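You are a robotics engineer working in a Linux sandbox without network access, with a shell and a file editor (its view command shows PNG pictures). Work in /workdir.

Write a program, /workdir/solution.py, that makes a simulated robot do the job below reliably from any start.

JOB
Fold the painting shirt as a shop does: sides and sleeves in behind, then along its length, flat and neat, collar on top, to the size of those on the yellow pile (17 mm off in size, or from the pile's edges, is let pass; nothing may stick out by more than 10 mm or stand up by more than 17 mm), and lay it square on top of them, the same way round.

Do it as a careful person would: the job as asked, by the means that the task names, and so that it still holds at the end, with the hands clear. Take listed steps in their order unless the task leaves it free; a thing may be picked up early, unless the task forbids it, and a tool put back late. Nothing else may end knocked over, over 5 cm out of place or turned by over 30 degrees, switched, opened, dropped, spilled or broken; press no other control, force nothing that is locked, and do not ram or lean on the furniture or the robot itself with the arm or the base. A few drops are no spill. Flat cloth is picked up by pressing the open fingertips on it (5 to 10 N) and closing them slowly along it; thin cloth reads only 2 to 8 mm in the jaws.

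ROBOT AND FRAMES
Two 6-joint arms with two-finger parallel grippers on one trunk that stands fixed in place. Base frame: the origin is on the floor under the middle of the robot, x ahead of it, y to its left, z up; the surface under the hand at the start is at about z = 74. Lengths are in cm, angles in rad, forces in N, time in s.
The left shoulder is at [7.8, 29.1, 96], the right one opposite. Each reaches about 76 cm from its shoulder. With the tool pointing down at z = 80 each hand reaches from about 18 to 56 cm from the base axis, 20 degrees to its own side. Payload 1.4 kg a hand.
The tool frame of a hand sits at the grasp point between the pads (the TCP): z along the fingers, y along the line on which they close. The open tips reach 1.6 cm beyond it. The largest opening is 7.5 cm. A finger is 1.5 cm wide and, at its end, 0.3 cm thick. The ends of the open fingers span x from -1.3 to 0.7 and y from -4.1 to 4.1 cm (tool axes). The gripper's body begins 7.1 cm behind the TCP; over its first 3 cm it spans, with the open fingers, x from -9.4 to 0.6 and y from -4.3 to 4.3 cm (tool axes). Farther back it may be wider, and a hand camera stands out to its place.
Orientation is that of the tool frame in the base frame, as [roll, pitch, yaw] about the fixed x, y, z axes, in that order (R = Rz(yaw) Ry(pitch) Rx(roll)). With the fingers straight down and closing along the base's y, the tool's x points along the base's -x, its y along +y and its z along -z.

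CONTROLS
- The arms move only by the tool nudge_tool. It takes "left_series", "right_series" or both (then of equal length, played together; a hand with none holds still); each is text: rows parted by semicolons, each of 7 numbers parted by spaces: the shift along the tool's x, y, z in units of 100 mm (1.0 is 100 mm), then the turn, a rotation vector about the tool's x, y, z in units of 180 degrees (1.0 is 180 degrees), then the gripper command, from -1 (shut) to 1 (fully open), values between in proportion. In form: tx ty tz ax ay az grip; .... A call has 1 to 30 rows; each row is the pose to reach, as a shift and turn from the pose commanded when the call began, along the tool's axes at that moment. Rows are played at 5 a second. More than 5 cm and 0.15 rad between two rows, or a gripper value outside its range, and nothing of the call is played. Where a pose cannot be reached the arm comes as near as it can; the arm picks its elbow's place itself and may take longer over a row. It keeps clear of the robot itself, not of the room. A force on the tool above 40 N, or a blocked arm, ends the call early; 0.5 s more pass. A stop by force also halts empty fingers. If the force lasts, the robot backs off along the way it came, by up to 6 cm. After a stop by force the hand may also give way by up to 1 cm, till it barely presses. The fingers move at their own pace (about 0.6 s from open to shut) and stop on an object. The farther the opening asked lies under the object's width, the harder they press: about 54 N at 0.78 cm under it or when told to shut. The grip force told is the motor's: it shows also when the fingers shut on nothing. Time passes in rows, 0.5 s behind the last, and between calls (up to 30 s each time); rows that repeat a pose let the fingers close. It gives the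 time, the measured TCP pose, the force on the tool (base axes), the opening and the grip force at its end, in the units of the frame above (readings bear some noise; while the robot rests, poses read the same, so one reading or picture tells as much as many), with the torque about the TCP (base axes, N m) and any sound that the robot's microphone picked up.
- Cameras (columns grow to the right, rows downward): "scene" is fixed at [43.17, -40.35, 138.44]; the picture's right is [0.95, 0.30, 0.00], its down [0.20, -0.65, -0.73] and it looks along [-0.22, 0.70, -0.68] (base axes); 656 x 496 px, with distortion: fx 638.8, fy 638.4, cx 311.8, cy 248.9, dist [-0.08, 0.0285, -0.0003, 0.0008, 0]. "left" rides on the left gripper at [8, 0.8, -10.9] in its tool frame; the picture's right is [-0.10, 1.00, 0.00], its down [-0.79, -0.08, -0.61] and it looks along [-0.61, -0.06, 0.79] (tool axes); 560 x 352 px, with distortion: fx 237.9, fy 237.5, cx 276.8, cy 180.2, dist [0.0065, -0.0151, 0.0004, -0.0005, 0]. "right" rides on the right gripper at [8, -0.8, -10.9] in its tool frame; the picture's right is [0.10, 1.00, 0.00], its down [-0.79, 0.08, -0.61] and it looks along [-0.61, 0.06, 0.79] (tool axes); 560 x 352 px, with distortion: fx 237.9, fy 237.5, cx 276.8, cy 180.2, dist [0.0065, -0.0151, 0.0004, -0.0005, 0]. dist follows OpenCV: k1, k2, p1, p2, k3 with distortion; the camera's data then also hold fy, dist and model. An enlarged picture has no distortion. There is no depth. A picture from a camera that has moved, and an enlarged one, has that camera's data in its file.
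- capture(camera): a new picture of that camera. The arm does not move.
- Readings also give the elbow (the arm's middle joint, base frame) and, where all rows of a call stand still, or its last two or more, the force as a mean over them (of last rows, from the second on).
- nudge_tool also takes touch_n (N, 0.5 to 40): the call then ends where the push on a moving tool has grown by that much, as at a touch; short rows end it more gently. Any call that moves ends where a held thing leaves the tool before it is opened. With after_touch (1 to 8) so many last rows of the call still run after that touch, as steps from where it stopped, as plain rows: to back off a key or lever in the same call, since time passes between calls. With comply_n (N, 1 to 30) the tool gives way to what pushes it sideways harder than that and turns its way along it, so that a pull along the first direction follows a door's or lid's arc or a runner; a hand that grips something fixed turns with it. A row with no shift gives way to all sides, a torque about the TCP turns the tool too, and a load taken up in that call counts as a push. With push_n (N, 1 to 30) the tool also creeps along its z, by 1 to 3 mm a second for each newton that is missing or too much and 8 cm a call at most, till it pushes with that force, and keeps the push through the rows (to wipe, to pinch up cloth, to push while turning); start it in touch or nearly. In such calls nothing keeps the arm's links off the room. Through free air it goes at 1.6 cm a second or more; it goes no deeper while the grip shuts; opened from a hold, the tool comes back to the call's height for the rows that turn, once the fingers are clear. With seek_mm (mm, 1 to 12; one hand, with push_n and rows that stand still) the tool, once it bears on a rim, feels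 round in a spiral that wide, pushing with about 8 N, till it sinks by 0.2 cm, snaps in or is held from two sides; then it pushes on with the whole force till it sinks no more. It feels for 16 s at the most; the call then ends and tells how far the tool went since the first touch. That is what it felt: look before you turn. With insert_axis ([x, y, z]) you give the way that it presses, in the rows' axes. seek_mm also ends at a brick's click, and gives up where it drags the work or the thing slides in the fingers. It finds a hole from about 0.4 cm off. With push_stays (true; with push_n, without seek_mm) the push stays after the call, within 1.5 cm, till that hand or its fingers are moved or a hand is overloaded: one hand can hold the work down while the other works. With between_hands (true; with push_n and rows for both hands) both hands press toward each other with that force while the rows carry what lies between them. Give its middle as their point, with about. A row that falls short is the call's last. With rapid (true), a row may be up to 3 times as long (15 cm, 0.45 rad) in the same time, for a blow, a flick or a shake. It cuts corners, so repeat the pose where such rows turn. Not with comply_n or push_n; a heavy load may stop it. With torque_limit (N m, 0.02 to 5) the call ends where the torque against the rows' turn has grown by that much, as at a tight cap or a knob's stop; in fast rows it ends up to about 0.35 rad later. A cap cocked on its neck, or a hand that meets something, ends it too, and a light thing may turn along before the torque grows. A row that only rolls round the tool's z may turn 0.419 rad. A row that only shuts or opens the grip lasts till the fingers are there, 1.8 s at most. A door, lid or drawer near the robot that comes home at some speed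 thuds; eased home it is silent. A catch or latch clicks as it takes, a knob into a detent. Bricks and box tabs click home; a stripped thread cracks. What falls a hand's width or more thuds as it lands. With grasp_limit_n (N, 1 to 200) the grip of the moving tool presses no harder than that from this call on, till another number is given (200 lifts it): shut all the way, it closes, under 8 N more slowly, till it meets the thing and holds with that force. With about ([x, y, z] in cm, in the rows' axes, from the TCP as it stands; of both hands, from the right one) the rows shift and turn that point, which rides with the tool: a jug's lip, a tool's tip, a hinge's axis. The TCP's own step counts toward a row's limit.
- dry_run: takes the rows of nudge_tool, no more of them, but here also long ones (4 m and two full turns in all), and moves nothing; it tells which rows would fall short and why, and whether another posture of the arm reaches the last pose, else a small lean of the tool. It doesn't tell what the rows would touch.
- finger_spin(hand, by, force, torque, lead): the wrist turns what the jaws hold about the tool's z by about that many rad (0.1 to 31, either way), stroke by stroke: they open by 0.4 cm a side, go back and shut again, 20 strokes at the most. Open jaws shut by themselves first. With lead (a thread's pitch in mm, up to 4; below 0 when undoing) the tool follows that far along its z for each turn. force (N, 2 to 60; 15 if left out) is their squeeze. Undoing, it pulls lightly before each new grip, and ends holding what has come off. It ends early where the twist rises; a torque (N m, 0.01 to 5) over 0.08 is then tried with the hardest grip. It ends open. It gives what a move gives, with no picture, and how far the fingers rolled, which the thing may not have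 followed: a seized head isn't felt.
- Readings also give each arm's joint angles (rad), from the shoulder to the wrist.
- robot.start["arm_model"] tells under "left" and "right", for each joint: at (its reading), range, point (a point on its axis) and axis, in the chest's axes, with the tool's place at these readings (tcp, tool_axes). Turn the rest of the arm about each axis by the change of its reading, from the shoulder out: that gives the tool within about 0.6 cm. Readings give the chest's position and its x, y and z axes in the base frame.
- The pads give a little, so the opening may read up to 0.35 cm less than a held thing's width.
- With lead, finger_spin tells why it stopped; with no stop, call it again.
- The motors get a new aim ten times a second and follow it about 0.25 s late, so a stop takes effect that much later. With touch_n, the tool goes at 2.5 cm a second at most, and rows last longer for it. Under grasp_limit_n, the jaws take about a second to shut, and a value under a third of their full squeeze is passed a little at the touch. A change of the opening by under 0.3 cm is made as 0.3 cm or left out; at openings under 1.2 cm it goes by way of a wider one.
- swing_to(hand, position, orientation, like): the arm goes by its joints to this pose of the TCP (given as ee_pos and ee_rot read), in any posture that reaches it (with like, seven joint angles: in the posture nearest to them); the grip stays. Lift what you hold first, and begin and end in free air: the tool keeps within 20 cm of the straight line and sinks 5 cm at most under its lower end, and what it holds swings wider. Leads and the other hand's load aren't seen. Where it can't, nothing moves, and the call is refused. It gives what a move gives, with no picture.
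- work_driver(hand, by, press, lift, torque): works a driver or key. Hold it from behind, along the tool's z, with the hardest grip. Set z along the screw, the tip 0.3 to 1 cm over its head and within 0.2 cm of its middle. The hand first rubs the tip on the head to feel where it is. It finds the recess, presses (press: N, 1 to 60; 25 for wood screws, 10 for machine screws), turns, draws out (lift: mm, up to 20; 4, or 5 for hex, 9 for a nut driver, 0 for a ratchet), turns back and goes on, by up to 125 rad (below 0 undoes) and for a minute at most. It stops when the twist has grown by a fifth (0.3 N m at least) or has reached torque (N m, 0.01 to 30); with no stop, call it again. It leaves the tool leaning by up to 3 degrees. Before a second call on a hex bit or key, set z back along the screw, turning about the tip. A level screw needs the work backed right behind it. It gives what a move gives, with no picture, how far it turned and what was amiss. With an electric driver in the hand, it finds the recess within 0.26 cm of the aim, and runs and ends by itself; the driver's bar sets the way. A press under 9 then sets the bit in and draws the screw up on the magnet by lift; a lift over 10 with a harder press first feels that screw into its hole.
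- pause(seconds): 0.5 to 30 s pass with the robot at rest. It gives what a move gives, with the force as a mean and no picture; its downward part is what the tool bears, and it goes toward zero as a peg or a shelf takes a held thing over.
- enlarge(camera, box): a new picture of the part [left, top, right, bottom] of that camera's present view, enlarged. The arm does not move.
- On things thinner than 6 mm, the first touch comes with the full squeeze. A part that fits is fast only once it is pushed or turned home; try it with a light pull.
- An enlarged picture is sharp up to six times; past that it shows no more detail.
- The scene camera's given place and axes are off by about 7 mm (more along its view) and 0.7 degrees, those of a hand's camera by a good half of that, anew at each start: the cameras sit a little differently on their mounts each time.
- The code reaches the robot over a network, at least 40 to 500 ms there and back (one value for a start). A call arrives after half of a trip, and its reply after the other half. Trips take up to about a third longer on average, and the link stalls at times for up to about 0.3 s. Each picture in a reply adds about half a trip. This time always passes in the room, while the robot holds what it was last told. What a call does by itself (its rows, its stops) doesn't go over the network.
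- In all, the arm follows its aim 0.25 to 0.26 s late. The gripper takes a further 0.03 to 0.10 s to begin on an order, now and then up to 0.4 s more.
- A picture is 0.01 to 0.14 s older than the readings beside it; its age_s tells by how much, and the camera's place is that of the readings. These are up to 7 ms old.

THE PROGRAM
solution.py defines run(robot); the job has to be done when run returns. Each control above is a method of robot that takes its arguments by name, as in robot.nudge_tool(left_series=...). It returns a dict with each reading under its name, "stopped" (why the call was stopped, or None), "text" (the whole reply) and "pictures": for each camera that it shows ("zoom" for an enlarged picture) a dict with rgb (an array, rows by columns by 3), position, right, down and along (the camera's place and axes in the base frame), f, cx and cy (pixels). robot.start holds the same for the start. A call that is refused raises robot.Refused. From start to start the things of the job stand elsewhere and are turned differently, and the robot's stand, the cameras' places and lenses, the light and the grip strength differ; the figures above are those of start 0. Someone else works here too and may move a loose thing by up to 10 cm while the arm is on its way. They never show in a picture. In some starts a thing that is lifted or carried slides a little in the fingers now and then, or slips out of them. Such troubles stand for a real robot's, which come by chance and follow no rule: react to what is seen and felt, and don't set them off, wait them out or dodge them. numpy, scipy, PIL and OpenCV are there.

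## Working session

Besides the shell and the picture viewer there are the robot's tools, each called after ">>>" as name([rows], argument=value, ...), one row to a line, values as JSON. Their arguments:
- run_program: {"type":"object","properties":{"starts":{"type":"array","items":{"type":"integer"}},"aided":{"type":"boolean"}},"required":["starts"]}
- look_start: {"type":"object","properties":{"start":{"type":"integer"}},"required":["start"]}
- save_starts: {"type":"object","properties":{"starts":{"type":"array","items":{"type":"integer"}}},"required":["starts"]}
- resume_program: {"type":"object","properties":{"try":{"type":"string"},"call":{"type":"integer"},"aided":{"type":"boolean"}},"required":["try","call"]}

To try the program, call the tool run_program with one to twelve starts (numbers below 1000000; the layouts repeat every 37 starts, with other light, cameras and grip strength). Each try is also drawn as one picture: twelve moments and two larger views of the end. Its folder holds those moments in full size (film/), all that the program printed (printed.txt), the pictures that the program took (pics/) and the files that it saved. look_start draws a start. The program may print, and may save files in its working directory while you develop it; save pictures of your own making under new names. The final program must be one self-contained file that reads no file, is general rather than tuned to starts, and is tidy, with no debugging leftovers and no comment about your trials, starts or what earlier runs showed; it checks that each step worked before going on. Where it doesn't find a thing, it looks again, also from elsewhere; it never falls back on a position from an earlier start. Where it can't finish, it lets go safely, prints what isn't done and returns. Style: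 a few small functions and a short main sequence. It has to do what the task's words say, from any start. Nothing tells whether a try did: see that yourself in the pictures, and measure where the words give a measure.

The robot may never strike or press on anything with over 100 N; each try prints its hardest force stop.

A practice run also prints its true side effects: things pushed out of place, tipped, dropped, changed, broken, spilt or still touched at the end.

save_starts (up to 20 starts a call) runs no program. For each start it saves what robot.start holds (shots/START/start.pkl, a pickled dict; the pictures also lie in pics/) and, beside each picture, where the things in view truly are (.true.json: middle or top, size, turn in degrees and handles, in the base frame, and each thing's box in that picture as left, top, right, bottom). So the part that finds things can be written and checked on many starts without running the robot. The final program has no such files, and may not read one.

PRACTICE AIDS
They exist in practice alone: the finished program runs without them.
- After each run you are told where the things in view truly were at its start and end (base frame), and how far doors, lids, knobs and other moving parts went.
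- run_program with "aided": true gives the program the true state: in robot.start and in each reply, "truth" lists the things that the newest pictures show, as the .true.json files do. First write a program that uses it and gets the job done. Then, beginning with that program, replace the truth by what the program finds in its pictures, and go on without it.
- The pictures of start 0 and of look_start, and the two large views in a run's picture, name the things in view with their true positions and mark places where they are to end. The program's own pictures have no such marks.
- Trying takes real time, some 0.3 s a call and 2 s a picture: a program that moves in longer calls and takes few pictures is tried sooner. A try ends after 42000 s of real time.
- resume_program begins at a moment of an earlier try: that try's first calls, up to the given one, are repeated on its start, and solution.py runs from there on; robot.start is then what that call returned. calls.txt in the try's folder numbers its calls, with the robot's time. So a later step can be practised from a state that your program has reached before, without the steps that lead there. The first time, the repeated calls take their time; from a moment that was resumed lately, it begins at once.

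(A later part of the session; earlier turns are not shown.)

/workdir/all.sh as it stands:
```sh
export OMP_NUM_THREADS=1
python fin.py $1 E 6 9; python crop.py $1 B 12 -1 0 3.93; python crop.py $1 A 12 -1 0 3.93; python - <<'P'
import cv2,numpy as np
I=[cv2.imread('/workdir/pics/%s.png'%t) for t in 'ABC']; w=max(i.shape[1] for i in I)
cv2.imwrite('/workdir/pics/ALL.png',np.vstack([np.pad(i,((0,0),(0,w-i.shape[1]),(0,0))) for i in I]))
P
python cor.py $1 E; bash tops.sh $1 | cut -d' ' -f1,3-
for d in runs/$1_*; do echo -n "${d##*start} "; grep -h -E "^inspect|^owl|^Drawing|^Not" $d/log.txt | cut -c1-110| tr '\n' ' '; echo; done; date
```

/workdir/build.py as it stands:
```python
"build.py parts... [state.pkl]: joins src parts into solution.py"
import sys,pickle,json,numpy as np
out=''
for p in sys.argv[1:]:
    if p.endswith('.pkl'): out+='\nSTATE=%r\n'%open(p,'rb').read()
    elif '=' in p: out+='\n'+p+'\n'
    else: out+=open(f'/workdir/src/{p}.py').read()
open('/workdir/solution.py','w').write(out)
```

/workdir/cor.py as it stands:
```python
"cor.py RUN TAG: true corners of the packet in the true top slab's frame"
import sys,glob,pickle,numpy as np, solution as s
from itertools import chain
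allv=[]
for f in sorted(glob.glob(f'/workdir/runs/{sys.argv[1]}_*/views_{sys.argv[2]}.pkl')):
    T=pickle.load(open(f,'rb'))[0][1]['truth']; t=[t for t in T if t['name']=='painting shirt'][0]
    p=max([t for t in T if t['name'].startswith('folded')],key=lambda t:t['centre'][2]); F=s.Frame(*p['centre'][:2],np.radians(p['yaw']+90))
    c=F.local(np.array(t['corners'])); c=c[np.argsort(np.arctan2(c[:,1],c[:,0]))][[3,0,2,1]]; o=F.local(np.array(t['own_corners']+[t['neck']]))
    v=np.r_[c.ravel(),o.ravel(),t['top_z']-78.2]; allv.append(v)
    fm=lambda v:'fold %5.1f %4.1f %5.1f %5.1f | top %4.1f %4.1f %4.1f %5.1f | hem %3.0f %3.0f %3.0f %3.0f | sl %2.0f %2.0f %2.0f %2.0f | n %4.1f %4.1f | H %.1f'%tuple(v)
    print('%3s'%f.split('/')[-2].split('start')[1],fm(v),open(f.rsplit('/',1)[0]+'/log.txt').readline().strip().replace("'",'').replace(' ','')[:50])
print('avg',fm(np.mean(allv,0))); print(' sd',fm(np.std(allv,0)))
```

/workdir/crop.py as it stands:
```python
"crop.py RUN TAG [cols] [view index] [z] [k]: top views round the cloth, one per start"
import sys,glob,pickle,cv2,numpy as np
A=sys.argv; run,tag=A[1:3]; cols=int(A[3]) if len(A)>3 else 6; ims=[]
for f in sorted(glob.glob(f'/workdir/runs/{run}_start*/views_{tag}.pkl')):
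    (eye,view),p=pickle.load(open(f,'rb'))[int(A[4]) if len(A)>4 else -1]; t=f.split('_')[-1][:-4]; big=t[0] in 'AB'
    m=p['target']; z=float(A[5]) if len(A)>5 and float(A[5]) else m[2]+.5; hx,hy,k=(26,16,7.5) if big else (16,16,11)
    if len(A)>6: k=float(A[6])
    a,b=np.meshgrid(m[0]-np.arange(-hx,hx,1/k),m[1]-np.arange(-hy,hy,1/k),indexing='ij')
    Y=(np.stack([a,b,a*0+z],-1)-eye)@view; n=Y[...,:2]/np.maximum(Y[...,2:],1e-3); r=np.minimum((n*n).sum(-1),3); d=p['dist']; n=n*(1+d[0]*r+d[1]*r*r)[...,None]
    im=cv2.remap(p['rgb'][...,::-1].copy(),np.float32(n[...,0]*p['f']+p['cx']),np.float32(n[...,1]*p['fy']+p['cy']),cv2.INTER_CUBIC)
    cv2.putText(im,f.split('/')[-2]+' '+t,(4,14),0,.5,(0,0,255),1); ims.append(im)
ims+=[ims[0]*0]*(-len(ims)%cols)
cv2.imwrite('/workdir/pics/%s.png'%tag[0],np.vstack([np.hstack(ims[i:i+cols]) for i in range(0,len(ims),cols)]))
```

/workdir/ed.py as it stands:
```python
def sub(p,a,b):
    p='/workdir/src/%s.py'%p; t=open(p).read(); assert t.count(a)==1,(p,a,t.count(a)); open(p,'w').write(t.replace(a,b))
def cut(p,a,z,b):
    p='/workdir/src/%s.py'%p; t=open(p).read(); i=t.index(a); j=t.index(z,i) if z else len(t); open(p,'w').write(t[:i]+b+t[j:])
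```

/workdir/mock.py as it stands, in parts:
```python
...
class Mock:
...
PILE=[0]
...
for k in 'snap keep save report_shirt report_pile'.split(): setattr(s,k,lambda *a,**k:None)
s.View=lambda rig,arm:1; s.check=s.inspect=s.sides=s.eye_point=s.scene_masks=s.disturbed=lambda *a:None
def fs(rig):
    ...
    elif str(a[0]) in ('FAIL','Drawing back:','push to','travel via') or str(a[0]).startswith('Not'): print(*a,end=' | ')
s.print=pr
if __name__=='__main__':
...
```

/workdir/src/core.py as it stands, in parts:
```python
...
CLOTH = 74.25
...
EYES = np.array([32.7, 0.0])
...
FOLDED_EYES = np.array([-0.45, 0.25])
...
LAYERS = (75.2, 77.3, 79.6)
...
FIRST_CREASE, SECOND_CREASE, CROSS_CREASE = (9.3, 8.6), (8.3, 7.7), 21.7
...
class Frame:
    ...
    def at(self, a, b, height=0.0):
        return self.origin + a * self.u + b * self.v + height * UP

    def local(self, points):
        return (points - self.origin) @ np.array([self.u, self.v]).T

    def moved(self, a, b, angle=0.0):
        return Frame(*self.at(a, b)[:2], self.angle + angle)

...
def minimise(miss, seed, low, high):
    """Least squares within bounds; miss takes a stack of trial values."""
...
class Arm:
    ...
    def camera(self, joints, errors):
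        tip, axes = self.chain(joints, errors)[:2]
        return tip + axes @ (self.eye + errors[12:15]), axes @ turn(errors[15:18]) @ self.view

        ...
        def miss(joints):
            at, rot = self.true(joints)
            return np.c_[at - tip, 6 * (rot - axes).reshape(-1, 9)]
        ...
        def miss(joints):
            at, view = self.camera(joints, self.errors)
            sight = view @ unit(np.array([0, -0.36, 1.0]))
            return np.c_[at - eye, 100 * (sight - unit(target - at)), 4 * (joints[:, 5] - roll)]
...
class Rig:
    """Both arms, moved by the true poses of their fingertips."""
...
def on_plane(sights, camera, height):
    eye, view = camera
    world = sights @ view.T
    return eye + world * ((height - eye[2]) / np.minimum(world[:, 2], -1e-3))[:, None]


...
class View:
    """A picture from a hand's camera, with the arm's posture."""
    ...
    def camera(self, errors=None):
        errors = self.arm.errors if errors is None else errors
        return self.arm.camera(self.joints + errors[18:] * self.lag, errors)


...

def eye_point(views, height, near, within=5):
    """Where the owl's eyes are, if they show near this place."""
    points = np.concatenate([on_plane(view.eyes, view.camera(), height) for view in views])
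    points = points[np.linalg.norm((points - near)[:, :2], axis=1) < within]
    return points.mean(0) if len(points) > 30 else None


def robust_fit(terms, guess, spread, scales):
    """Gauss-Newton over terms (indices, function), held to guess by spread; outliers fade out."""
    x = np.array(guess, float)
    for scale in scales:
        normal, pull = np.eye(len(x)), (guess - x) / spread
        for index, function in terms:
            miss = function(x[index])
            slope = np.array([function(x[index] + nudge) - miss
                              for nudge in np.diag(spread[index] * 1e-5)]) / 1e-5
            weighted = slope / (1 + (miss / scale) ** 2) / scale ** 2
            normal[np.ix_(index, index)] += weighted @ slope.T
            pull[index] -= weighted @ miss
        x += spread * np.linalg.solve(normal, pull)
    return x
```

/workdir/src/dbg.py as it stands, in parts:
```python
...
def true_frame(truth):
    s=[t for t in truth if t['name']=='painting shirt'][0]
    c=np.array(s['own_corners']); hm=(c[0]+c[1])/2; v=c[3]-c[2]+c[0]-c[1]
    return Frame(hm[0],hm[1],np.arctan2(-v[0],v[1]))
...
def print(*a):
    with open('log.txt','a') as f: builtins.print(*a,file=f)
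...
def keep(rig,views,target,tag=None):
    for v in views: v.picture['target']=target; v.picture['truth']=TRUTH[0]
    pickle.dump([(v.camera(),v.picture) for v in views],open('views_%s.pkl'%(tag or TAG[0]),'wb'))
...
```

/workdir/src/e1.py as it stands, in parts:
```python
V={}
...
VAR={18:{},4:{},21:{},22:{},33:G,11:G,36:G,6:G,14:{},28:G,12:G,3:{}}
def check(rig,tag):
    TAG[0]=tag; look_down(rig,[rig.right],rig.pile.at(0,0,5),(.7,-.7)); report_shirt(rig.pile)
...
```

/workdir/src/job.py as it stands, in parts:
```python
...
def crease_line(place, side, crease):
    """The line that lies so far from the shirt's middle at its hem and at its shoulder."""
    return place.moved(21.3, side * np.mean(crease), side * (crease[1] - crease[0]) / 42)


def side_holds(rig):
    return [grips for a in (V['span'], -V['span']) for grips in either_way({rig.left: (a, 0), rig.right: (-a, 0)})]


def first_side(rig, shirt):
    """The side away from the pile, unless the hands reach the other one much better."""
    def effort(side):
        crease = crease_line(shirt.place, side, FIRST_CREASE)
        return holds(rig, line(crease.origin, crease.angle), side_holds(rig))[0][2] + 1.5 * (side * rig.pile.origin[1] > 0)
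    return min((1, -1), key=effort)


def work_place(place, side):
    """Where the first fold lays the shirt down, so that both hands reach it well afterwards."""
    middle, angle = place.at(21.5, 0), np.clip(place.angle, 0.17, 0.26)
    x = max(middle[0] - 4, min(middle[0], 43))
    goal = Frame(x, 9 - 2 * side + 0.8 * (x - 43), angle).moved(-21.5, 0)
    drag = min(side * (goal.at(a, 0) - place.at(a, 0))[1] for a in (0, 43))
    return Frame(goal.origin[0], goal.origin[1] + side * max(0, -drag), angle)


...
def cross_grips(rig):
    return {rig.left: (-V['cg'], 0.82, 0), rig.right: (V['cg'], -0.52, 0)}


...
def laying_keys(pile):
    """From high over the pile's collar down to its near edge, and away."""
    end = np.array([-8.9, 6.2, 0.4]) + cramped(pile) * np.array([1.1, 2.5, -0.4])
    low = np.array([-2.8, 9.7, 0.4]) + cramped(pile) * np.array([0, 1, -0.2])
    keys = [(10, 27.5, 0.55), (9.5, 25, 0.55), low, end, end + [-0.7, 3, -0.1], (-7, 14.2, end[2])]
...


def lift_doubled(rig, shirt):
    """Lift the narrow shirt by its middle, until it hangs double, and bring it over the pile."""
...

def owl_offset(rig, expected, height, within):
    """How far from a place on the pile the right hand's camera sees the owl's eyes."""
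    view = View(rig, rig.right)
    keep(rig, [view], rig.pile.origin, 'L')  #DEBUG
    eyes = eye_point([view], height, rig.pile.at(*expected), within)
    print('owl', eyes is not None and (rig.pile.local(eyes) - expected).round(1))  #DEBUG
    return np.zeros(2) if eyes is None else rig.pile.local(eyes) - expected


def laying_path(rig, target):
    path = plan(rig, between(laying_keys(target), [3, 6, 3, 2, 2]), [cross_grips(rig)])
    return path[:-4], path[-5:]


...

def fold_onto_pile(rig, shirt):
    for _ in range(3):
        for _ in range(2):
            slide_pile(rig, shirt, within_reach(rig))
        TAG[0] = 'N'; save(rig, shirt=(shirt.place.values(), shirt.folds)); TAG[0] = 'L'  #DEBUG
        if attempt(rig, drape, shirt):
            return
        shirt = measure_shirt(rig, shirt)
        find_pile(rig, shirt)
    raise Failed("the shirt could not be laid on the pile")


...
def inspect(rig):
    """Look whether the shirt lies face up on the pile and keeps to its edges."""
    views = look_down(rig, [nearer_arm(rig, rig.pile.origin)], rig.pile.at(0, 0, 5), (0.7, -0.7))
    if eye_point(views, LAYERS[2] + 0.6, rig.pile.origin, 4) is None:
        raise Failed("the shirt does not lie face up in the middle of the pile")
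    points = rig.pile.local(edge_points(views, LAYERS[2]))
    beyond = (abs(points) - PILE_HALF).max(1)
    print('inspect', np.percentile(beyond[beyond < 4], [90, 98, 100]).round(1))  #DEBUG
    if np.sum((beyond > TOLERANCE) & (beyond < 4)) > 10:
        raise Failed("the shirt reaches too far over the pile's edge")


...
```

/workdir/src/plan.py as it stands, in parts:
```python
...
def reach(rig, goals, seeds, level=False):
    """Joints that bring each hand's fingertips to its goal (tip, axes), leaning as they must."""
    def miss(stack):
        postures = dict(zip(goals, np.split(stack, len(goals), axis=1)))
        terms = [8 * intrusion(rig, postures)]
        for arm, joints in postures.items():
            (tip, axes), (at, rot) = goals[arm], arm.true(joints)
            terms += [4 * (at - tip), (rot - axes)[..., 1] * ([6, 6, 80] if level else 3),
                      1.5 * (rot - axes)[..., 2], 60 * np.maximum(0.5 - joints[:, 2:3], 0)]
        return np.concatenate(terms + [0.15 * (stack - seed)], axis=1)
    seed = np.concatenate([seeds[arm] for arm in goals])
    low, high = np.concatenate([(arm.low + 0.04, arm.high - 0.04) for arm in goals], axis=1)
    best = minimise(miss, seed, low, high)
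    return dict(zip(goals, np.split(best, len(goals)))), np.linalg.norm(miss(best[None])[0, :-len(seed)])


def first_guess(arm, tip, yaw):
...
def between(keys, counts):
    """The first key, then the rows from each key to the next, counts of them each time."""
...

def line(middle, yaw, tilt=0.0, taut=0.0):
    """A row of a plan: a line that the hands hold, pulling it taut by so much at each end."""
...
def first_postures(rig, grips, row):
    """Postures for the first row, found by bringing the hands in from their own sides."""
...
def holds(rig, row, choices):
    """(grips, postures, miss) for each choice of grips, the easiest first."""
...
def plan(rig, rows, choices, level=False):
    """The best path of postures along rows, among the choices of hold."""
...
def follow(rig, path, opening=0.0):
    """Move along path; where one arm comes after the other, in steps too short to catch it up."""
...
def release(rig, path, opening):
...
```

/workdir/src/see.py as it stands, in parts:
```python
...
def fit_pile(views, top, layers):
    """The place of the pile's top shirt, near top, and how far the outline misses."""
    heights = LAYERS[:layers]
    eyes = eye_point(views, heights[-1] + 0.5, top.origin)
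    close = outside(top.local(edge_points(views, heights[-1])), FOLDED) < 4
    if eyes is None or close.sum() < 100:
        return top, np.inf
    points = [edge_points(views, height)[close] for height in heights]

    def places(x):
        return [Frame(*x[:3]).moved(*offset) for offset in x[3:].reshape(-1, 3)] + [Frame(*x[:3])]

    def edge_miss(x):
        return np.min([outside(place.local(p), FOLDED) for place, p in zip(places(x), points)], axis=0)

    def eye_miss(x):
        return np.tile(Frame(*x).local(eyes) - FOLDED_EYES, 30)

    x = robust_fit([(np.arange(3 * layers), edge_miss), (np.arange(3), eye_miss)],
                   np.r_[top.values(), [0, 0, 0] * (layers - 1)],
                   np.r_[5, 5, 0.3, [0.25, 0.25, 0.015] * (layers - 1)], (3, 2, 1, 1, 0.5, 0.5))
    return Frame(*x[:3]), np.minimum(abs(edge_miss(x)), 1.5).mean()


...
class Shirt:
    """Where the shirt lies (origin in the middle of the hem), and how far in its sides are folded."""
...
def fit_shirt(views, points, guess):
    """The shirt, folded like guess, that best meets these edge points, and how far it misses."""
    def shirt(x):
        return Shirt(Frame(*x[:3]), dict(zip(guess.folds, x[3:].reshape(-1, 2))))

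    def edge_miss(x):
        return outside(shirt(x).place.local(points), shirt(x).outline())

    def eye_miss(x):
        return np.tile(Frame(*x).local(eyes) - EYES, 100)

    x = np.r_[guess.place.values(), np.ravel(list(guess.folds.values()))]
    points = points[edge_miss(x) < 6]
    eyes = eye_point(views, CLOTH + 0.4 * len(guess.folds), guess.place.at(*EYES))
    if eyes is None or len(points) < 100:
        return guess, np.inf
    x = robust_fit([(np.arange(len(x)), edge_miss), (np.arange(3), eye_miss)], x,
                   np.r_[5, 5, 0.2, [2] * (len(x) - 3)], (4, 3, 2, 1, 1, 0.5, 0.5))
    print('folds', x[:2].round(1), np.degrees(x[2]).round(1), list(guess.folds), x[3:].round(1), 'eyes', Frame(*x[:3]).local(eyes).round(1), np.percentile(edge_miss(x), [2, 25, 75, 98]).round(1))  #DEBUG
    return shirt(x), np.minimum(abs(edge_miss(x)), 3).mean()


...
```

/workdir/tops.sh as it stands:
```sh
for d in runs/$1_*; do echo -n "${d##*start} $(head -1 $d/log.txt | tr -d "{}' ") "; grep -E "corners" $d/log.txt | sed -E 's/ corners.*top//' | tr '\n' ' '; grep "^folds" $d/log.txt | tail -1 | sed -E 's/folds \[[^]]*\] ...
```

```bash
cd /workdir && export OMP_NUM_THREADS=1 && for d in runs/02[5-7]*; do if [ $(grep -c "^owl" $d/log.txt) -gt 2 ]; then echo -n "$d "; grep -E "^owl|^E corn" $d/log.txt | tr '\n' ' '; echo; fi; done
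python - <<'E'
from ed import *
sub('plan','''    best = minimise(miss, seed, low, high)
''','''    best = minimise(miss, seed, low, high)
    if np.linalg.norm(miss(best[None])) > 1:
        best = minimise(miss, best, low, high)
''')
E
python build.py core plan see job main dbg e1; python t13.py | sed -n 4p
cat > t15.py <<'E'
import mock, solution as s, numpy as np, sys
s.V.update(s.BASE); s.print=lambda *a:None
from multiprocessing import Pool
def one(i):
    m=mock.Mock(i); rig=s.Rig(m); S=s.true_frame(m.start['truth']); rig.pile=mock.PILE[0]; out='%2d y%5.1f a%3.0f pile %5.1f first %2d'%(i,S.at(21.5,0)[1],np.degrees(S.angle),rig.pile.origin[1],s.first_side(rig,s.Shirt(S,{})))
    for side in (1,-1):
        c=s.crease_line(S,side,s.FIRST_CREASE); e=s.holds(rig,s.line(c.origin,c.angle),s.side_holds(rig))[0][2]
        B=s.work_place(S,side).moved(0,side*1.3); c=B.moved(21.7,0); P,ms=s.first_postures(rig,s.cross_grips(rig),s.line(c.origin,c.angle-np.pi/2))
        out+=' | e %.1f B (%.0f %.0f) drag %.0f cross %.1f'%(e,*c.origin[:2],side*(c.origin[1]-S.at(21.5,0)[1]),ms)
    return out
print('\n'.join(Pool(4).map(one,[4,7,20,11,34,18,0,21,36,3])))
E
python t15.py; for d in runs/032*; do grep "^folds" $d/log.txt | tail -1 | cut -c1-24 | tr '\n' ' '; grep "^plan" $d/log.txt | grep -v False | sed -n 4p; done
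```

```text
runs/027_start114 owl [ 0.7 -0.8] owl [-0.5  0.6] owl [-0.1  0.3] E corners [[7.8, 5.3], [8.8, -5.5], [1.6, 5.6], [3.9, -4.6], [9.4, 0.2]] top 81.7 
runs/027_start120 owl [ 0.4 -0.3] owl [0.6 1.1] owl [0.3 0.1] E corners [[9.1, 0.8], [8.9, -2.0], [2.6, 3.8], [3.6, -5.1], [10.2, -1.0]] top 81.5 
runs/027_start133 owl [ 0.7 -0. ] owl [-0.2  0.8] owl [-0.7  0.2] E corners [[8.3, 7.3], [8.3, -5.7], [2.4, 4.8], [4.4, -2.4], [8.6, -1.5]] top 81.3 
6.4 [-0.13  0.8   1.76  0.56  0.76 -1.59] [0.67 1.47 0.49 0.87 1.06 2.02] 0.16 [-0.  0.  0.] [-0.7 -0.8  0.7] [0. 0. 0.] [ 0.   0.  -0.2]
 4 y 15.1 a  1 pile -28.1 first  1 | e 2.0 B (46 20) drag 5 cross 1.3 | e 1.4 B (46 11) drag 4 cross 0.6
 7 y 13.1 a -4 pile -21.6 first -1 | e 4.1 B (43 19) drag 6 cross 1.0 | e 1.4 B (43 7) drag 6 cross 0.6
20 y 14.0 a -4 pile -36.4 first -1 | e 3.9 B (41 21) drag 7 cross 1.1 | e 1.2 B (41 8) drag 6 cross 0.6
11 y 11.9 a  8 pile -31.5 first  1 | e 1.4 B (43 14) drag 2 cross 0.7 | e 1.2 B (43 10) drag 2 cross 0.6
34 y 10.8 a 13 pile -37.1 first  1 | e 1.3 B (42 12) drag 1 cross 0.6 | e 0.8 B (42 9) drag 2 cross 0.6
18 y 10.8 a  5 pile -35.8 first  1 | e 1.4 B (47 14) drag 3 cross 0.6 | e 1.8 B (47 8) drag 3 cross 0.6
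 0 y  9.4 a 15 pile -35.6 first  1 | e 0.8 B (43 11) drag 1 cross 0.6 | e 0.9 B (44 8) drag 1 cross 0.6
21 y  8.1 a 16 pile -35.0 first  1 | e 1.1 B (45 10) drag 2 cross 0.6 | e 1.7 B (46 6) drag 2 cross 0.6
36 y  7.3 a -6 pile -39.0 first  1 | e 1.8 B (44 14) drag 7 cross 0.7 | e 1.3 B (45 0) drag 7 cross 0.6
 3 y-10.3 a  3 pile -46.2 first  1 | e 1.1 B (42 7) drag 18 cross 0.6 | e 3.0 B (42 -14) drag 4 cross 0.6
folds [21.   3.9] 9.4 [1 plan 1 0.7 0.7 0 0.1 gap 4.6
folds [25.1 18.4] 8.6 [1 plan 1 6.4 6.4 0 0.4 gap 6.1
folds [22.1  8.6] 7.7 [1 plan 1 0.9 0.9 0 0.3 gap 3.9
folds [21.7 12.9] 5.6 [1 plan 1 0.8 0.8 0 0.2 gap 4.6
folds [18.4  6.3] 9.3 [1 plan 1 1.0 1.0 0 0.3 gap 3.1
folds [21.7  5.6] 9.3 [1 plan 1 0.9 0.9 0 0.4 gap 3.5
folds [26.1 15.2] 5.5 [1 plan 1 0.7 0.7 0 0.2 gap 4.7
folds [25.   5.9] 13.6 [ plan 1 0.6 0.6 0 0.1 gap 4.8
folds [22.8  3.2] 12.2 [ plan 1 0.9 0.9 0 0.2 gap 3.7
folds [21.4 12.6] 6.3 [1 plan 1 1.0 1.0 0 0.3 gap 3.1
folds [22.4  6.5] 8.1 [1 plan 1 0.8 0.8 0 0.2 gap 4.2
folds [23.2 13.2] 6.5 [1 plan 1 1.1 1.1 0 0.4 gap 2.7
```

```bash
cd /workdir && export OMP_NUM_THREADS=1 && python - <<'E'
from ed import *
sub('plan','''    if np.linalg.norm(miss(best[None])) > 1:
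        best = minimise(miss, best, low, high)
''','')
cut('job','def first_side','def work_place','''def first_side(rig, shirt):
    """The side away from the pile, unless the other one is much easier to reach, now or afterwards."""
    def effort(side):
        crease = crease_line(shirt.place, side, FIRST_CREASE)
        miss = holds(rig, line(crease.origin, crease.angle), side_holds(rig))[0][2]
        aside = abs(work_place(shirt.place, side).at(21.5, 0)[1] - 8)
        return miss + 0.2 * aside + 1.5 * (side * rig.pile.origin[1] > 0)
    return min((1, -1), key=effort)


''')
cut('core','def eye_point(','def robust_fit','''def eye_points(views, height, near, within=5):
    """The points of the owl's eyes, if they show near this place."""
    points = np.concatenate([on_plane(view.eyes, view.camera(), height) for view in views])
    points = points[np.linalg.norm((points - near)[:, :2], axis=1) < within]
    return points if len(points) > 30 else None


''')
sub('see','eye_point(views, heights','eye_points(views, heights')
sub('see','eye_point(views, CLOTH','eye_points(views, CLOTH')
sub('see','local(eyes) - FOLDED_EYES','local(eyes.mean(0)) - FOLDED_EYES')
sub('see','local(eyes) - EYES','local(eyes.mean(0)) - EYES')
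sub('see','local(eyes).round(1)','local(eyes.mean(0)).round(1)')
sub('job','if eye_point(views','if eye_points(views')
cut('job','def owl_offset','def laying_path','''def owl_on_pile(rig, height, within):
    """Where on the pile the right hand's camera sees the owl's eyes, if it does."""
    view = View(rig, rig.right)
    keep(rig, [view], rig.pile.origin, 'L')  #DEBUG
    eyes = eye_points([view], height, rig.pile.origin, within)
    print('owl', eyes is not None and np.r_[rig.pile.local(eyes).mean(0), rig.pile.local(eyes)[:, 1].std()].round(1))  #DEBUG
    return None if eyes is None else rig.pile.local(eyes)


def pile_was_moved(rig):
    """With the shirt hanging over it: whether the pile has left its place, which is then corrected."""
    eyes = owl_on_pile(rig, LAYERS[1] + 0.5, 14)
    if eyes is None or np.linalg.norm(eyes.mean(0) - FOLDED_EYES) < 3:
        return False
    rig.pile = rig.pile.moved(*eyes.mean(0) - FOLDED_EYES)
    return True


def lies_well(rig):
    """Whether the owl on the shirt, which is still held, lies spread out in the middle of the pile."""
    eyes = owl_on_pile(rig, LAYERS[2] + 0.6, 8)
    return eyes is not None and eyes[:, 1].std() > 1.2 and all(abs(eyes.mean(0) + [0.6, 0.3]) < [2.8, 1.7])


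''')
cut('job','def laying_path','def fold_onto_pile','''def laying_path(rig, shirt):
    """The way down onto the pile and the way off it."""
    skew = 0.015 + 0.01 * next(iter(shirt.folds))     # the shoulder that was folded first spreads more
    path = plan(rig, between(laying_keys(rig.pile.moved(0, 0, -skew)), [3, 6, 3, 2, 2]), [cross_grips(rig)])
    return path[:-4], path[-5:]


def drape(rig, shirt):
    """Fold the shirt along its length and lay it on the pile; if it comes to lie badly, lay it anew."""
    down, away = laying_path(rig, shirt)
    lift_doubled(rig, shirt)
    for last in (False, False, True):
        if pile_was_moved(rig):
            down, away = laying_path(rig, shirt)
        follow(rig, down)
        if last or lies_well(rig):
            break
        follow(rig, down[-2::-1])
    release(rig, away, 3)


''')
cut('e1','BASE=','def check','''BASE=dict(drag=(3.7,2.4),high=18,low=(4,3.3),sw=4,span=16.5,cg=3.85,FIRST_CREASE=(8.3,8.4),SECOND_CREASE=(7.5,8.1))
VAR={k:{} for k in (4,7,20,1,2,5,8,9,10,13,15,16)}
''')
E
sed -i 's/s.eye_point=/s.eye_points=/' mock.py; sed -i 's/^s.print=pr/s.print=pr; s.lies_well=lambda r:True/' mock.py
python build.py core plan see job main dbg e1; python mock.py 4 7 20; python -c "print([k+333 for k in (4,7,20,1,2,5,8,9,10,13,15,16)])"
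```

```text
 4 travel via left [-0.06  0.59  1.35  1.16  1.14  1.7 ] [-0.45 -0.01  1.85  1.18  0.85  1.4 ] | travel via left [-0.06  0.59  1.35  1.16  1.14  1.7 ] [-0.43  0.52  2.08  0.48  0.61  1.7 ] | 1.4/2.1@6 g3 | 1.2/1.5@9 g3 | push to (37.5 -24.4 19) | 0.0/0.0@0 | 0.1/0.1@4 g8 | 0.6/0.6@0 g5 | 0.0/0.0@14 | push to (39.1 -28.1 28) | 0.0/0.0@0 | 
 7 travel via left [-0.52 -0.32  2.11  1.25  0.83  1.4 ] [-0.46  0.3   2.43  0.37  0.61  1.7 ] | 1.4/1.7@6 g3 | 0.9/1.4@9 g5 | 0.1/0.4@12 g8 | 0.6/0.6@0 g5 | 0.0/0.0@11 | 
 20 travel via left [-0.65 -0.43  2.2   1.34  0.81  1.4 ] [-0.54  0.22  2.53  0.41  0.61  1.7 ] | 1.5/1.7@6 g2 | 0.8/1.2@9 g5 | push to (36.7 -29.4 8) | 0.0/0.0@0 | 0.1/0.1@3 g8 | 0.6/0.6@0 g5 | 0.0/0.0@14 | push to (37.2 -36.4 0) | 0.0/0.0@0 | [337, 340, 353, 334, 335, 338, 341, 342, 343, 346, 348, 349]
```

>>> run_program(starts=[337,340,353,334,335,338,341,342,343,346,348,349], aided=true)

```text
start 337: the program ran to its end; ended at 205 s after 131 calls; force stops 0; side effects: none; picture: runs/033_start337/film.png
truly, at the start (base frame, cm): painting shirt middle [51.6, 15.1, 74.2], its own corners (two of the hem, then the upper outer ends) [[28.1, 31.3, 74.2], [28.8, -2.0, 74.2], [63.6, -9.9, 74.3], [62.6, 40.6, 74.3]], the middle of its top edge [71.9, 15.5, 74.2], 100% lying open; folded painting shirt middle [38.6, -28.6, 77.1], turned -60.0 degrees; folded painting shirt middle [39.2, -28.1, 75.0], turned -62.0 degrees
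truly, at the end (base frame, cm): painting shirt middle [37.9, -29.5, 79.3], its own corners (two of the hem, then the upper outer ends) [[45.3, -21.6, 78.6], [49.2, -27.9, 78.6], [38.1, -22.7, 79.1], [43.9, -32.2, 79.5]], the middle of its top edge [47.7, -24.6, 78.3], 26% lying open; folded painting shirt middle [38.6, -28.6, 77.1], turned -60.0 degrees; folded painting shirt middle [39.2, -28.1, 75.0], turned -62.0 degrees

start 340: the program ran to its end; ended at 207 s after 136 calls; force stops 0; side effects: none; picture: runs/033_start340/film.png
truly, at the start (base frame, cm): painting shirt middle [44.4, 13.0, 74.2], its own corners (two of the hem, then the upper outer ends) [[22.4, 31.1, 74.2], [20.2, -2.1, 74.2], [54.2, -13.0, 74.3], [57.5, 37.4, 74.3]], the middle of its top edge [64.6, 11.6, 74.2], 100% lying open; folded painting shirt middle [32.8, -21.8, 77.1], turned -91.0 degrees; folded painting shirt middle [33.8, -21.6, 75.0], turned -94.0 degrees
truly, at the end (base frame, cm): painting shirt middle [32.1, -21.7, 79.4], its own corners (two of the hem, then the upper outer ends) [[40.6, -20.5, 78.6], [41.1, -26.0, 78.5], [35.2, -19.0, 79.1], [37.2, -27.1, 80.2]], the middle of its top edge [43.9, -21.8, 78.3], 27% lying open; folded painting shirt middle [32.8, -21.8, 77.1], turned -91.0 degrees; folded painting shirt middle [33.8, -21.6, 75.0], turned -94.0 degrees

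start 353: the program ran to its end; ended at 288 s after 159 calls; force stops 0; side effects: none; picture: runs/033_start353/film.png
truly, at the start (base frame, cm): painting shirt middle [42.2, 13.9, 74.2], its own corners (two of the hem, then the upper outer ends) [[20.3, 32.2, 74.2], [17.9, -1.1, 74.2], [51.8, -12.1, 74.3], [55.5, 38.2, 74.3]], the middle of its top edge [62.4, 12.4, 74.2], 100% lying open; folded painting shirt middle [36.0, -37.0, 77.1], turned -87.0 degrees; folded painting shirt middle [37.1, -36.4, 75.0], turned -90.0 degrees
truly, at the end (base frame, cm): painting shirt middle [34.4, -37.1, 79.4], its own corners (two of the hem, then the upper outer ends) [[42.8, -33.4, 78.3], [44.1, -42.8, 78.5], [37.4, -36.3, 78.6], [39.2, -41.8, 79.5]], the middle of its top edge [45.9, -37.7, 78.3], 28% lying open; folded painting shirt middle [36.1, -36.8, 77.1], turned -90.0 degrees; folded painting shirt middle [37.2, -36.7, 75.0], turned -90.0 degrees

start 334: the program ran to its end; ended at 281 s after 174 calls; force stops 0; side effects: none; picture: runs/033_start334/film.png
truly, at the start (base frame, cm): painting shirt middle [42.0, -0.6, 74.2], its own corners (two of the hem, then the upper outer ends) [[19.7, 17.1, 74.2], [18.1, -16.1, 74.2], [52.2, -26.4, 74.3], [54.7, 24.0, 74.3]], the middle of its top edge [62.3, -1.6, 74.2], 100% lying open
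truly, at the end (base frame, cm): painting shirt middle [41.5, -45.4, 79.5], its own corners (two of the hem, then the upper outer ends) [[50.7, -40.4, 78.7], [48.1, -50.2, 78.6], [47.4, -41.3, 80.1], [47.6, -50.2, 78.9]], the middle of its top edge [52.8, -46.7, 78.3], 27% lying open; folded painting shirt middle [42.9, -46.1, 77.1], turned -104.0 degrees; folded painting shirt middle [43.9, -46.4, 75.0], turned -104.0 degrees

start 335: the program ran to its end; ended at 289 s after 173 calls; force stops 0; side effects: none; picture: runs/033_start335/film.png
truly, at the start (base frame, cm): painting shirt middle [46.4, -3.0, 74.2], its own corners (two of the hem, then the upper outer ends) [[21.4, 10.7, 74.2], [25.5, -22.4, 74.2], [60.9, -26.7, 74.3], [54.7, 23.4, 74.3]], the middle of its top edge [66.5, -0.6, 74.2], 100% lying open; folded painting shirt middle [32.7, -49.2, 77.1], turned -85.0 degrees; folded painting shirt middle [33.9, -48.5, 75.0], turned -87.0 degrees
truly, at the end (base frame, cm): painting shirt middle [31.7, -48.9, 79.3], its own corners (two of the hem, then the upper outer ends) [[40.0, -42.5, 78.3], [39.8, -50.8, 78.5], [38.0, -44.2, 79.4], [38.9, -52.2, 79.0]], the middle of its top edge [43.2, -49.2, 78.3], 28% lying open; folded painting shirt middle [32.9, -48.8, 77.1], turned -87.0 degrees; folded painting shirt middle [34.2, -48.3, 75.0], turned -87.0 degrees

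start 338: the program ran to its end; ended at 248 s after 171 calls; force stops 0; side effects: none; picture: runs/033_start338/film.png
truly, at the start (base frame, cm): painting shirt middle [52.3, -6.6, 74.2], its own corners (two of the hem, then the upper outer ends) [[27.1, 6.8, 74.2], [31.6, -26.2, 74.2], [67.1, -30.1, 74.3], [60.3, 19.9, 74.3]], the middle of its top edge [72.4, -3.9, 74.2], 100% lying open; folded painting shirt middle [40.0, -48.8, 77.1], turned -114.0 degrees; folded painting shirt middle [40.9, -48.4, 75.0], turned -117.0 degrees
truly, at the end (base frame, cm): painting shirt middle [40.0, -48.2, 79.3], its own corners (two of the hem, then the upper outer ends) [[50.3, -49.1, 78.6], [48.2, -53.1, 78.9], [47.5, -45.2, 79.5], [39.8, -54.8, 79.4]], the middle of its top edge [50.3, -53.2, 78.3], 27% lying open; folded painting shirt middle [41.8, -49.1, 77.1], turned -115.0 degrees; folded painting shirt middle [42.6, -48.7, 75.0], turned -117.0 degrees

start 341: the program ran to its end; ended at 282 s after 173 calls; force stops 0; side effects: none; picture: runs/033_start341/film.png
truly, at the start (base frame, cm): painting shirt middle [47.2, 1.3, 74.2], its own corners (two of the hem, then the upper outer ends) [[19.1, 6.1, 74.2], [33.6, -23.8, 74.2], [68.5, -16.4, 74.3], [46.5, 29.0, 74.3]], the middle of its top edge [65.4, 10.1, 74.2], 100% lying open; folded painting shirt middle [34.0, -45.3, 77.1], turned -120.0 degrees; folded painting shirt middle [34.8, -45.0, 75.0], turned -123.0 degrees
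truly, at the end (base frame, cm): painting shirt middle [34.5, -44.6, 79.3], its own corners (two of the hem, then the upper outer ends) [[43.0, -47.7, 78.8], [41.5, -49.8, 79.1], [42.1, -43.5, 79.9], [38.8, -49.8, 79.5]], the middle of its top edge [44.1, -50.3, 78.4], 29% lying open; folded painting shirt middle [35.5, -45.3, 77.1], turned -121.0 degrees; folded painting shirt middle [36.2, -45.3, 75.0], turned -122.0 degrees

start 342: the program ran to its end; ended at 270 s after 182 calls; force stops 0; side effects: none; picture: runs/033_start342/film.png
truly, at the start (base frame, cm): painting shirt middle [44.8, 6.5, 74.2], its own corners (two of the hem, then the upper outer ends) [[23.1, 25.0, 74.2], [20.4, -8.2, 74.2], [54.2, -19.5, 74.3], [58.3, 30.8, 74.3]], the middle of its top edge [65.0, 4.9, 74.2], 100% lying open; folded painting shirt middle [33.3, -33.7, 77.1], turned -81.0 degrees; folded painting shirt middle [34.4, -32.6, 75.0], turned -84.0 degrees
truly, at the end (base frame, cm): painting shirt middle [33.0, -33.7, 79.5], its own corners (two of the hem, then the upper outer ends) [[42.6, -28.5, 78.4], [41.9, -35.5, 78.5], [36.1, -27.7, 80.1], [37.5, -38.7, 79.8]], the middle of its top edge [43.9, -32.4, 78.3], 26% lying open; folded painting shirt middle [33.4, -33.4, 77.1], turned -85.0 degrees; folded painting shirt middle [34.6, -32.6, 75.0], turned -85.0 degrees

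start 343: the program ran to its end; ended at 248 s after 162 calls; force stops 0; side effects: none; picture: runs/033_start343/film.png
truly, at the start (base frame, cm): painting shirt middle [43.8, 2.6, 74.2], its own corners (two of the hem, then the upper outer ends) [[22.2, 21.2, 74.2], [19.3, -12.0, 74.2], [53.0, -23.6, 74.3], [57.4, 26.7, 74.3]], the middle of its top edge [64.0, 0.8, 74.2], 100% lying open; folded painting shirt middle [37.6, -37.9, 77.1], turned -73.0 degrees; folded painting shirt middle [38.6, -36.8, 75.0], turned -76.0 degrees
truly, at the end (base frame, cm): painting shirt middle [35.1, -37.6, 79.2], its own corners (two of the hem, then the upper outer ends) [[44.3, -31.2, 78.4], [45.6, -38.7, 78.6], [38.6, -31.5, 79.5], [40.6, -39.7, 79.0]], the middle of its top edge [45.9, -35.3, 78.3], 27% lying open; folded painting shirt middle [37.4, -37.6, 77.1], turned -77.0 degrees; folded painting shirt middle [38.4, -36.6, 75.0], turned -77.0 degrees

start 346: the program ran to its end; ended at 254 s after 163 calls; force stops 0; side effects: none; picture: runs/033_start346/film.png
truly, at the start (base frame, cm): painting shirt middle [49.1, 2.1, 74.2], its own corners (two of the hem, then the upper outer ends) [[24.5, 16.5, 74.2], [27.6, -16.7, 74.2], [62.9, -22.0, 74.3], [58.2, 28.3, 74.3]], the middle of its top edge [69.3, 4.0, 74.2], 100% lying open; folded painting shirt middle [37.8, -43.6, 77.1], turned -78.0 degrees; folded painting shirt middle [38.8, -42.4, 75.0], turned -80.0 degrees
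truly, at the end (base frame, cm): painting shirt middle [35.8, -43.1, 79.3], its own corners (two of the hem, then the upper outer ends) [[45.1, -38.4, 78.7], [45.6, -43.3, 78.6], [41.4, -37.9, 80.1], [41.5, -45.6, 79.3]], the middle of its top edge [46.5, -41.4, 78.3], 27% lying open; folded painting shirt middle [37.5, -43.1, 77.1], turned -81.0 degrees; folded painting shirt middle [38.7, -42.2, 75.0], turned -81.0 degrees

start 348: the program ran to its end; ended at 309 s after 177 calls; force stops 0; side effects: none; picture: runs/033_start348/film.png
truly, at the start (base frame, cm): painting shirt middle [46.0, -1.4, 74.2], its own corners (two of the hem, then the upper outer ends) [[21.8, 13.6, 74.2], [24.1, -19.6, 74.2], [59.2, -25.7, 74.3], [55.7, 24.6, 74.3]], the middle of its top edge [66.2, 0.1, 74.2], 100% lying open; folded painting shirt middle [46.9, -48.3, 77.1], turned -115.0 degrees; folded painting shirt middle [47.8, -47.8, 75.0], turned -118.0 degrees
truly, at the end (base frame, cm): painting shirt middle [46.4, -47.0, 79.2], its own corners (two of the hem, then the upper outer ends) [[55.9, -48.7, 79.1], [52.8, -52.8, 78.8], [54.1, -47.5, 79.3], [49.4, -50.5, 79.3]], the middle of its top edge [55.8, -53.2, 78.3], 30% lying open; folded painting shirt middle [47.5, -48.1, 77.1], turned -118.0 degrees; folded painting shirt middle [48.3, -47.8, 75.0], turned -118.0 degrees

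start 349: the program ran to its end; ended at 242 s after 137 calls; force stops 0; side effects: none; picture: runs/033_start349/film.png
truly, at the start (base frame, cm): painting shirt middle [46.9, 1.8, 74.2], its own corners (two of the hem, then the upper outer ends) [[22.3, 16.2, 74.2], [25.4, -17.0, 74.2], [60.7, -22.3, 74.3], [56.0, 27.9, 74.3]], the middle of its top edge [67.1, 3.6, 74.2], 100% lying open; folded painting shirt middle [31.0, -31.7, 77.1], turned -90.0 degrees; folded painting shirt middle [32.0, -31.4, 75.0], turned -92.0 degrees
truly, at the end (base frame, cm): painting shirt middle [29.5, -31.4, 79.2], its own corners (two of the hem, then the upper outer ends) [[39.1, -27.9, 78.6], [38.2, -33.1, 78.4], [35.8, -26.4, 79.7], [34.0, -36.5, 79.0]], the middle of its top edge [41.0, -31.1, 78.3], 27% lying open; folded painting shirt middle [31.0, -31.7, 77.1], turned -90.0 degrees; folded painting shirt middle [32.0, -31.4, 75.0], turned -92.0 degrees
```

```bash
cd /workdir && bash all.sh 033
```

```text
334 fold -11.6  6.5 -11.8  -8.2 | top  7.3 10.7  9.4  -8.2 | hem   6   7   6  -3 | sl  3  6  6 -3 | n  9.7  1.8 | H 3.3 {}
335 fold  -9.9  8.0 -11.9  -8.0 | top  8.2  9.7  8.9  -9.8 | hem   7   6   7  -2 | sl  5  4  6 -4 | n 10.3 -0.8 | H 3.0 {}
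337 fold -10.6  7.7 -10.9  -8.3 | top  9.8  7.6  9.2  -9.1 | hem   9   3  10  -5 | sl  3  5  3 -6 | n  9.9 -1.1 | H 3.3 {}
338 fold -11.9  7.4 -11.7  -7.9 | top  8.0  8.9  9.9  -8.1 | hem   8   4   7  -1 | sl  3  6  1 -6 | n  9.4 -0.1 | H 2.6 {}
340 fold -10.9  7.8 -10.0  -6.7 | top 11.2  8.4  8.4  -9.5 | hem   8   1   8  -4 | sl  2  3  4 -5 | n 11.1  0.2 | H 4.2 {}
341 fold -11.5  7.7 -11.0  -8.5 | top  8.3  9.9  9.6  -9.8 | hem   8   2   7  -1 | sl  5  5  5 -2 | n  9.9 -0.0 | H 3.1 {}
342 fold -10.2  6.4 -10.4  -8.4 | top  9.7  8.8 10.6  -8.2 | hem  10   4   8  -3 | sl  3  5  3 -6 | n 10.5  0.0 | H 3.4 {}
343 fold -11.6  8.2 -11.4  -8.0 | top  7.0 10.2  9.1  -7.8 | hem   8   5   8  -3 | sl  3  6  3 -3 | n  8.7  0.3 | H 3.1 {}
346 fold -11.3  7.7 -11.9  -7.6 | top  6.9 10.1  8.4  -9.6 | hem   8   4   8  -1 | sl  5  4  4 -3 | n  9.1  0.4 | H 3.1 {}
348 fold -11.4  8.7 -11.5  -8.3 | top  7.5 11.1  8.5 -10.5 | hem   8   3   7  -2 | sl  6  4  3 -1 | n  9.8 -0.8 | H 2.8 {}
349 fold -11.5  8.2 -11.8  -7.7 | top  8.5  9.6  9.6  -8.8 | hem   8   4   7  -1 | sl  5  5  3 -5 | n 10.0  0.6 | H 2.7 {}
353 fold -11.0  7.3 -11.0  -8.2 | top  8.9  9.1  8.1 -10.0 | hem   7   3   8  -6 | sl  1  1  3 -5 | n  9.8 -0.9 | H 3.2 {}
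avg fold -11.1  7.6 -11.3  -8.0 | top  8.5  9.5  9.1  -9.1 | hem   8   4   8  -3 | sl  4  5  4 -4 | n  9.8 -0.0 | H 3.1
 sd fold   0.6  0.6   0.6   0.5 | top  1.2  0.9  0.7   0.8 | hem   1   2   1   2 | sl  1  1  1  2 | n  0.6  0.8 | H 0.4
334 A 76.2 B 76.7 C 82.3 E 81.5 [1, -1] [7.5 7.1 8.8 7.8]  left 0.69  right 0.81  
335 A 76.1 B 76.9 C 83.1 E 81.2 [1, -1] [7.4 6.9 8.4 7.1]  left 0.76  right 0.77  
337 A 76.9 B 76.6 C 82.2 E 81.5 [-1, 1] [8.8 6.8 7.5 8.5]  left 0.67  right 0.70  
338 A 76.3 B 76.4 C 82.0 E 80.8 [1, -1] [10.3  7.5  6.8  8.2]  left 0.70  right 0.70  
340 A 76.1 B 76.8 C 82.9 E 82.4 [-1, 1] [8.8 8.1 7.2 7.6]  left 0.62  right 0.65  
341 A 76.2 B 76.4 C 82.0 E 81.3 [1, -1] [7.6 8.3 8.2 7.8]  left 0.87  right 0.80  
342 A 76.7 B 76.5 C 82.8 E 81.6 [1, -1] [7.4 7.4 8.  7.5]  left 0.59  right 0.67  
343 A 76.6 B 76.4 C 82.6 E 81.3 [1, -1] [8.9 7.8 7.4 7.7]  left 0.70  right 0.67  
346 A 76.8 B 76.5 C 82.1 E 81.3 [1, -1] [9.3 7.7 7.3 7.8]  left 0.67  right 0.61  
348 A 75.9 B 76.3 C 81.8 E 81.0 [1, -1] [9.2 9.5 7.9 7.6]  left 0.68  right 0.66  
349 A 76.4 B 76.5 C 82.2 E 80.9 [1, -1] [9.  7.5 7.1 8.3]  left 0.70  right 0.83  
353 A 76.2 B 76.7 C 83.0 E 81.4 [-1, 1] [9.9 7.2 6.  8. ]  left 0.72  right 0.82  
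334 owl [0.2 0.  1.4] owl [-0.1  1.   1.4] inspect [0.7 1.5 1.9] 
335 owl [0.3 0.1 1.4] owl [-0.2 -0.5  1.4] inspect [0.6 0.7 1. ] 
337 owl [-0.4 -0.2  1.5] owl [-0.4 -0.7  1.5] inspect [0.3 0.8 1. ] 
338 owl [-0.4  0.3  1.4] owl [-0.9  0.2  1.4] inspect [0.8 1.6 1.6] 
340 owl [-0.3  0.   1.5] owl [0.7 1.1 1.6] inspect [-0.1  0.2  0.8] 
341 owl [ 0.2 -0.1  1.4] owl [-0.5 -0.   1.6] inspect [0.7 0.8 1. ] 
342 owl [-0.2 -0.2  1.3] owl [0.4 0.2 1.5] inspect [-0.4 -0.3 -0. ] 
343 owl [-0.  -0.2  1.5] owl [-1.6  0.   1.3] inspect [1.1 1.2 1.2] 
346 owl [-0.  -0.   1.4] owl [-1.1  0.3  1.3] inspect [0.6 0.7 0.8] 
348 owl [ 0.1 -0.2  1.4] owl [-0.3 -1.   1.5] inspect [0.6 1.3 1.5] 
349 owl [ 0.1 -0.1  1.4] owl [-0.6  0.4  1.4] inspect [0.7 0.7 0.7] 
353 owl [-0.1  0.2  1.4] owl [-1.1  0.2  1.5] inspect [0.6 1.  1. ] 
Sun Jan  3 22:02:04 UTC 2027
```

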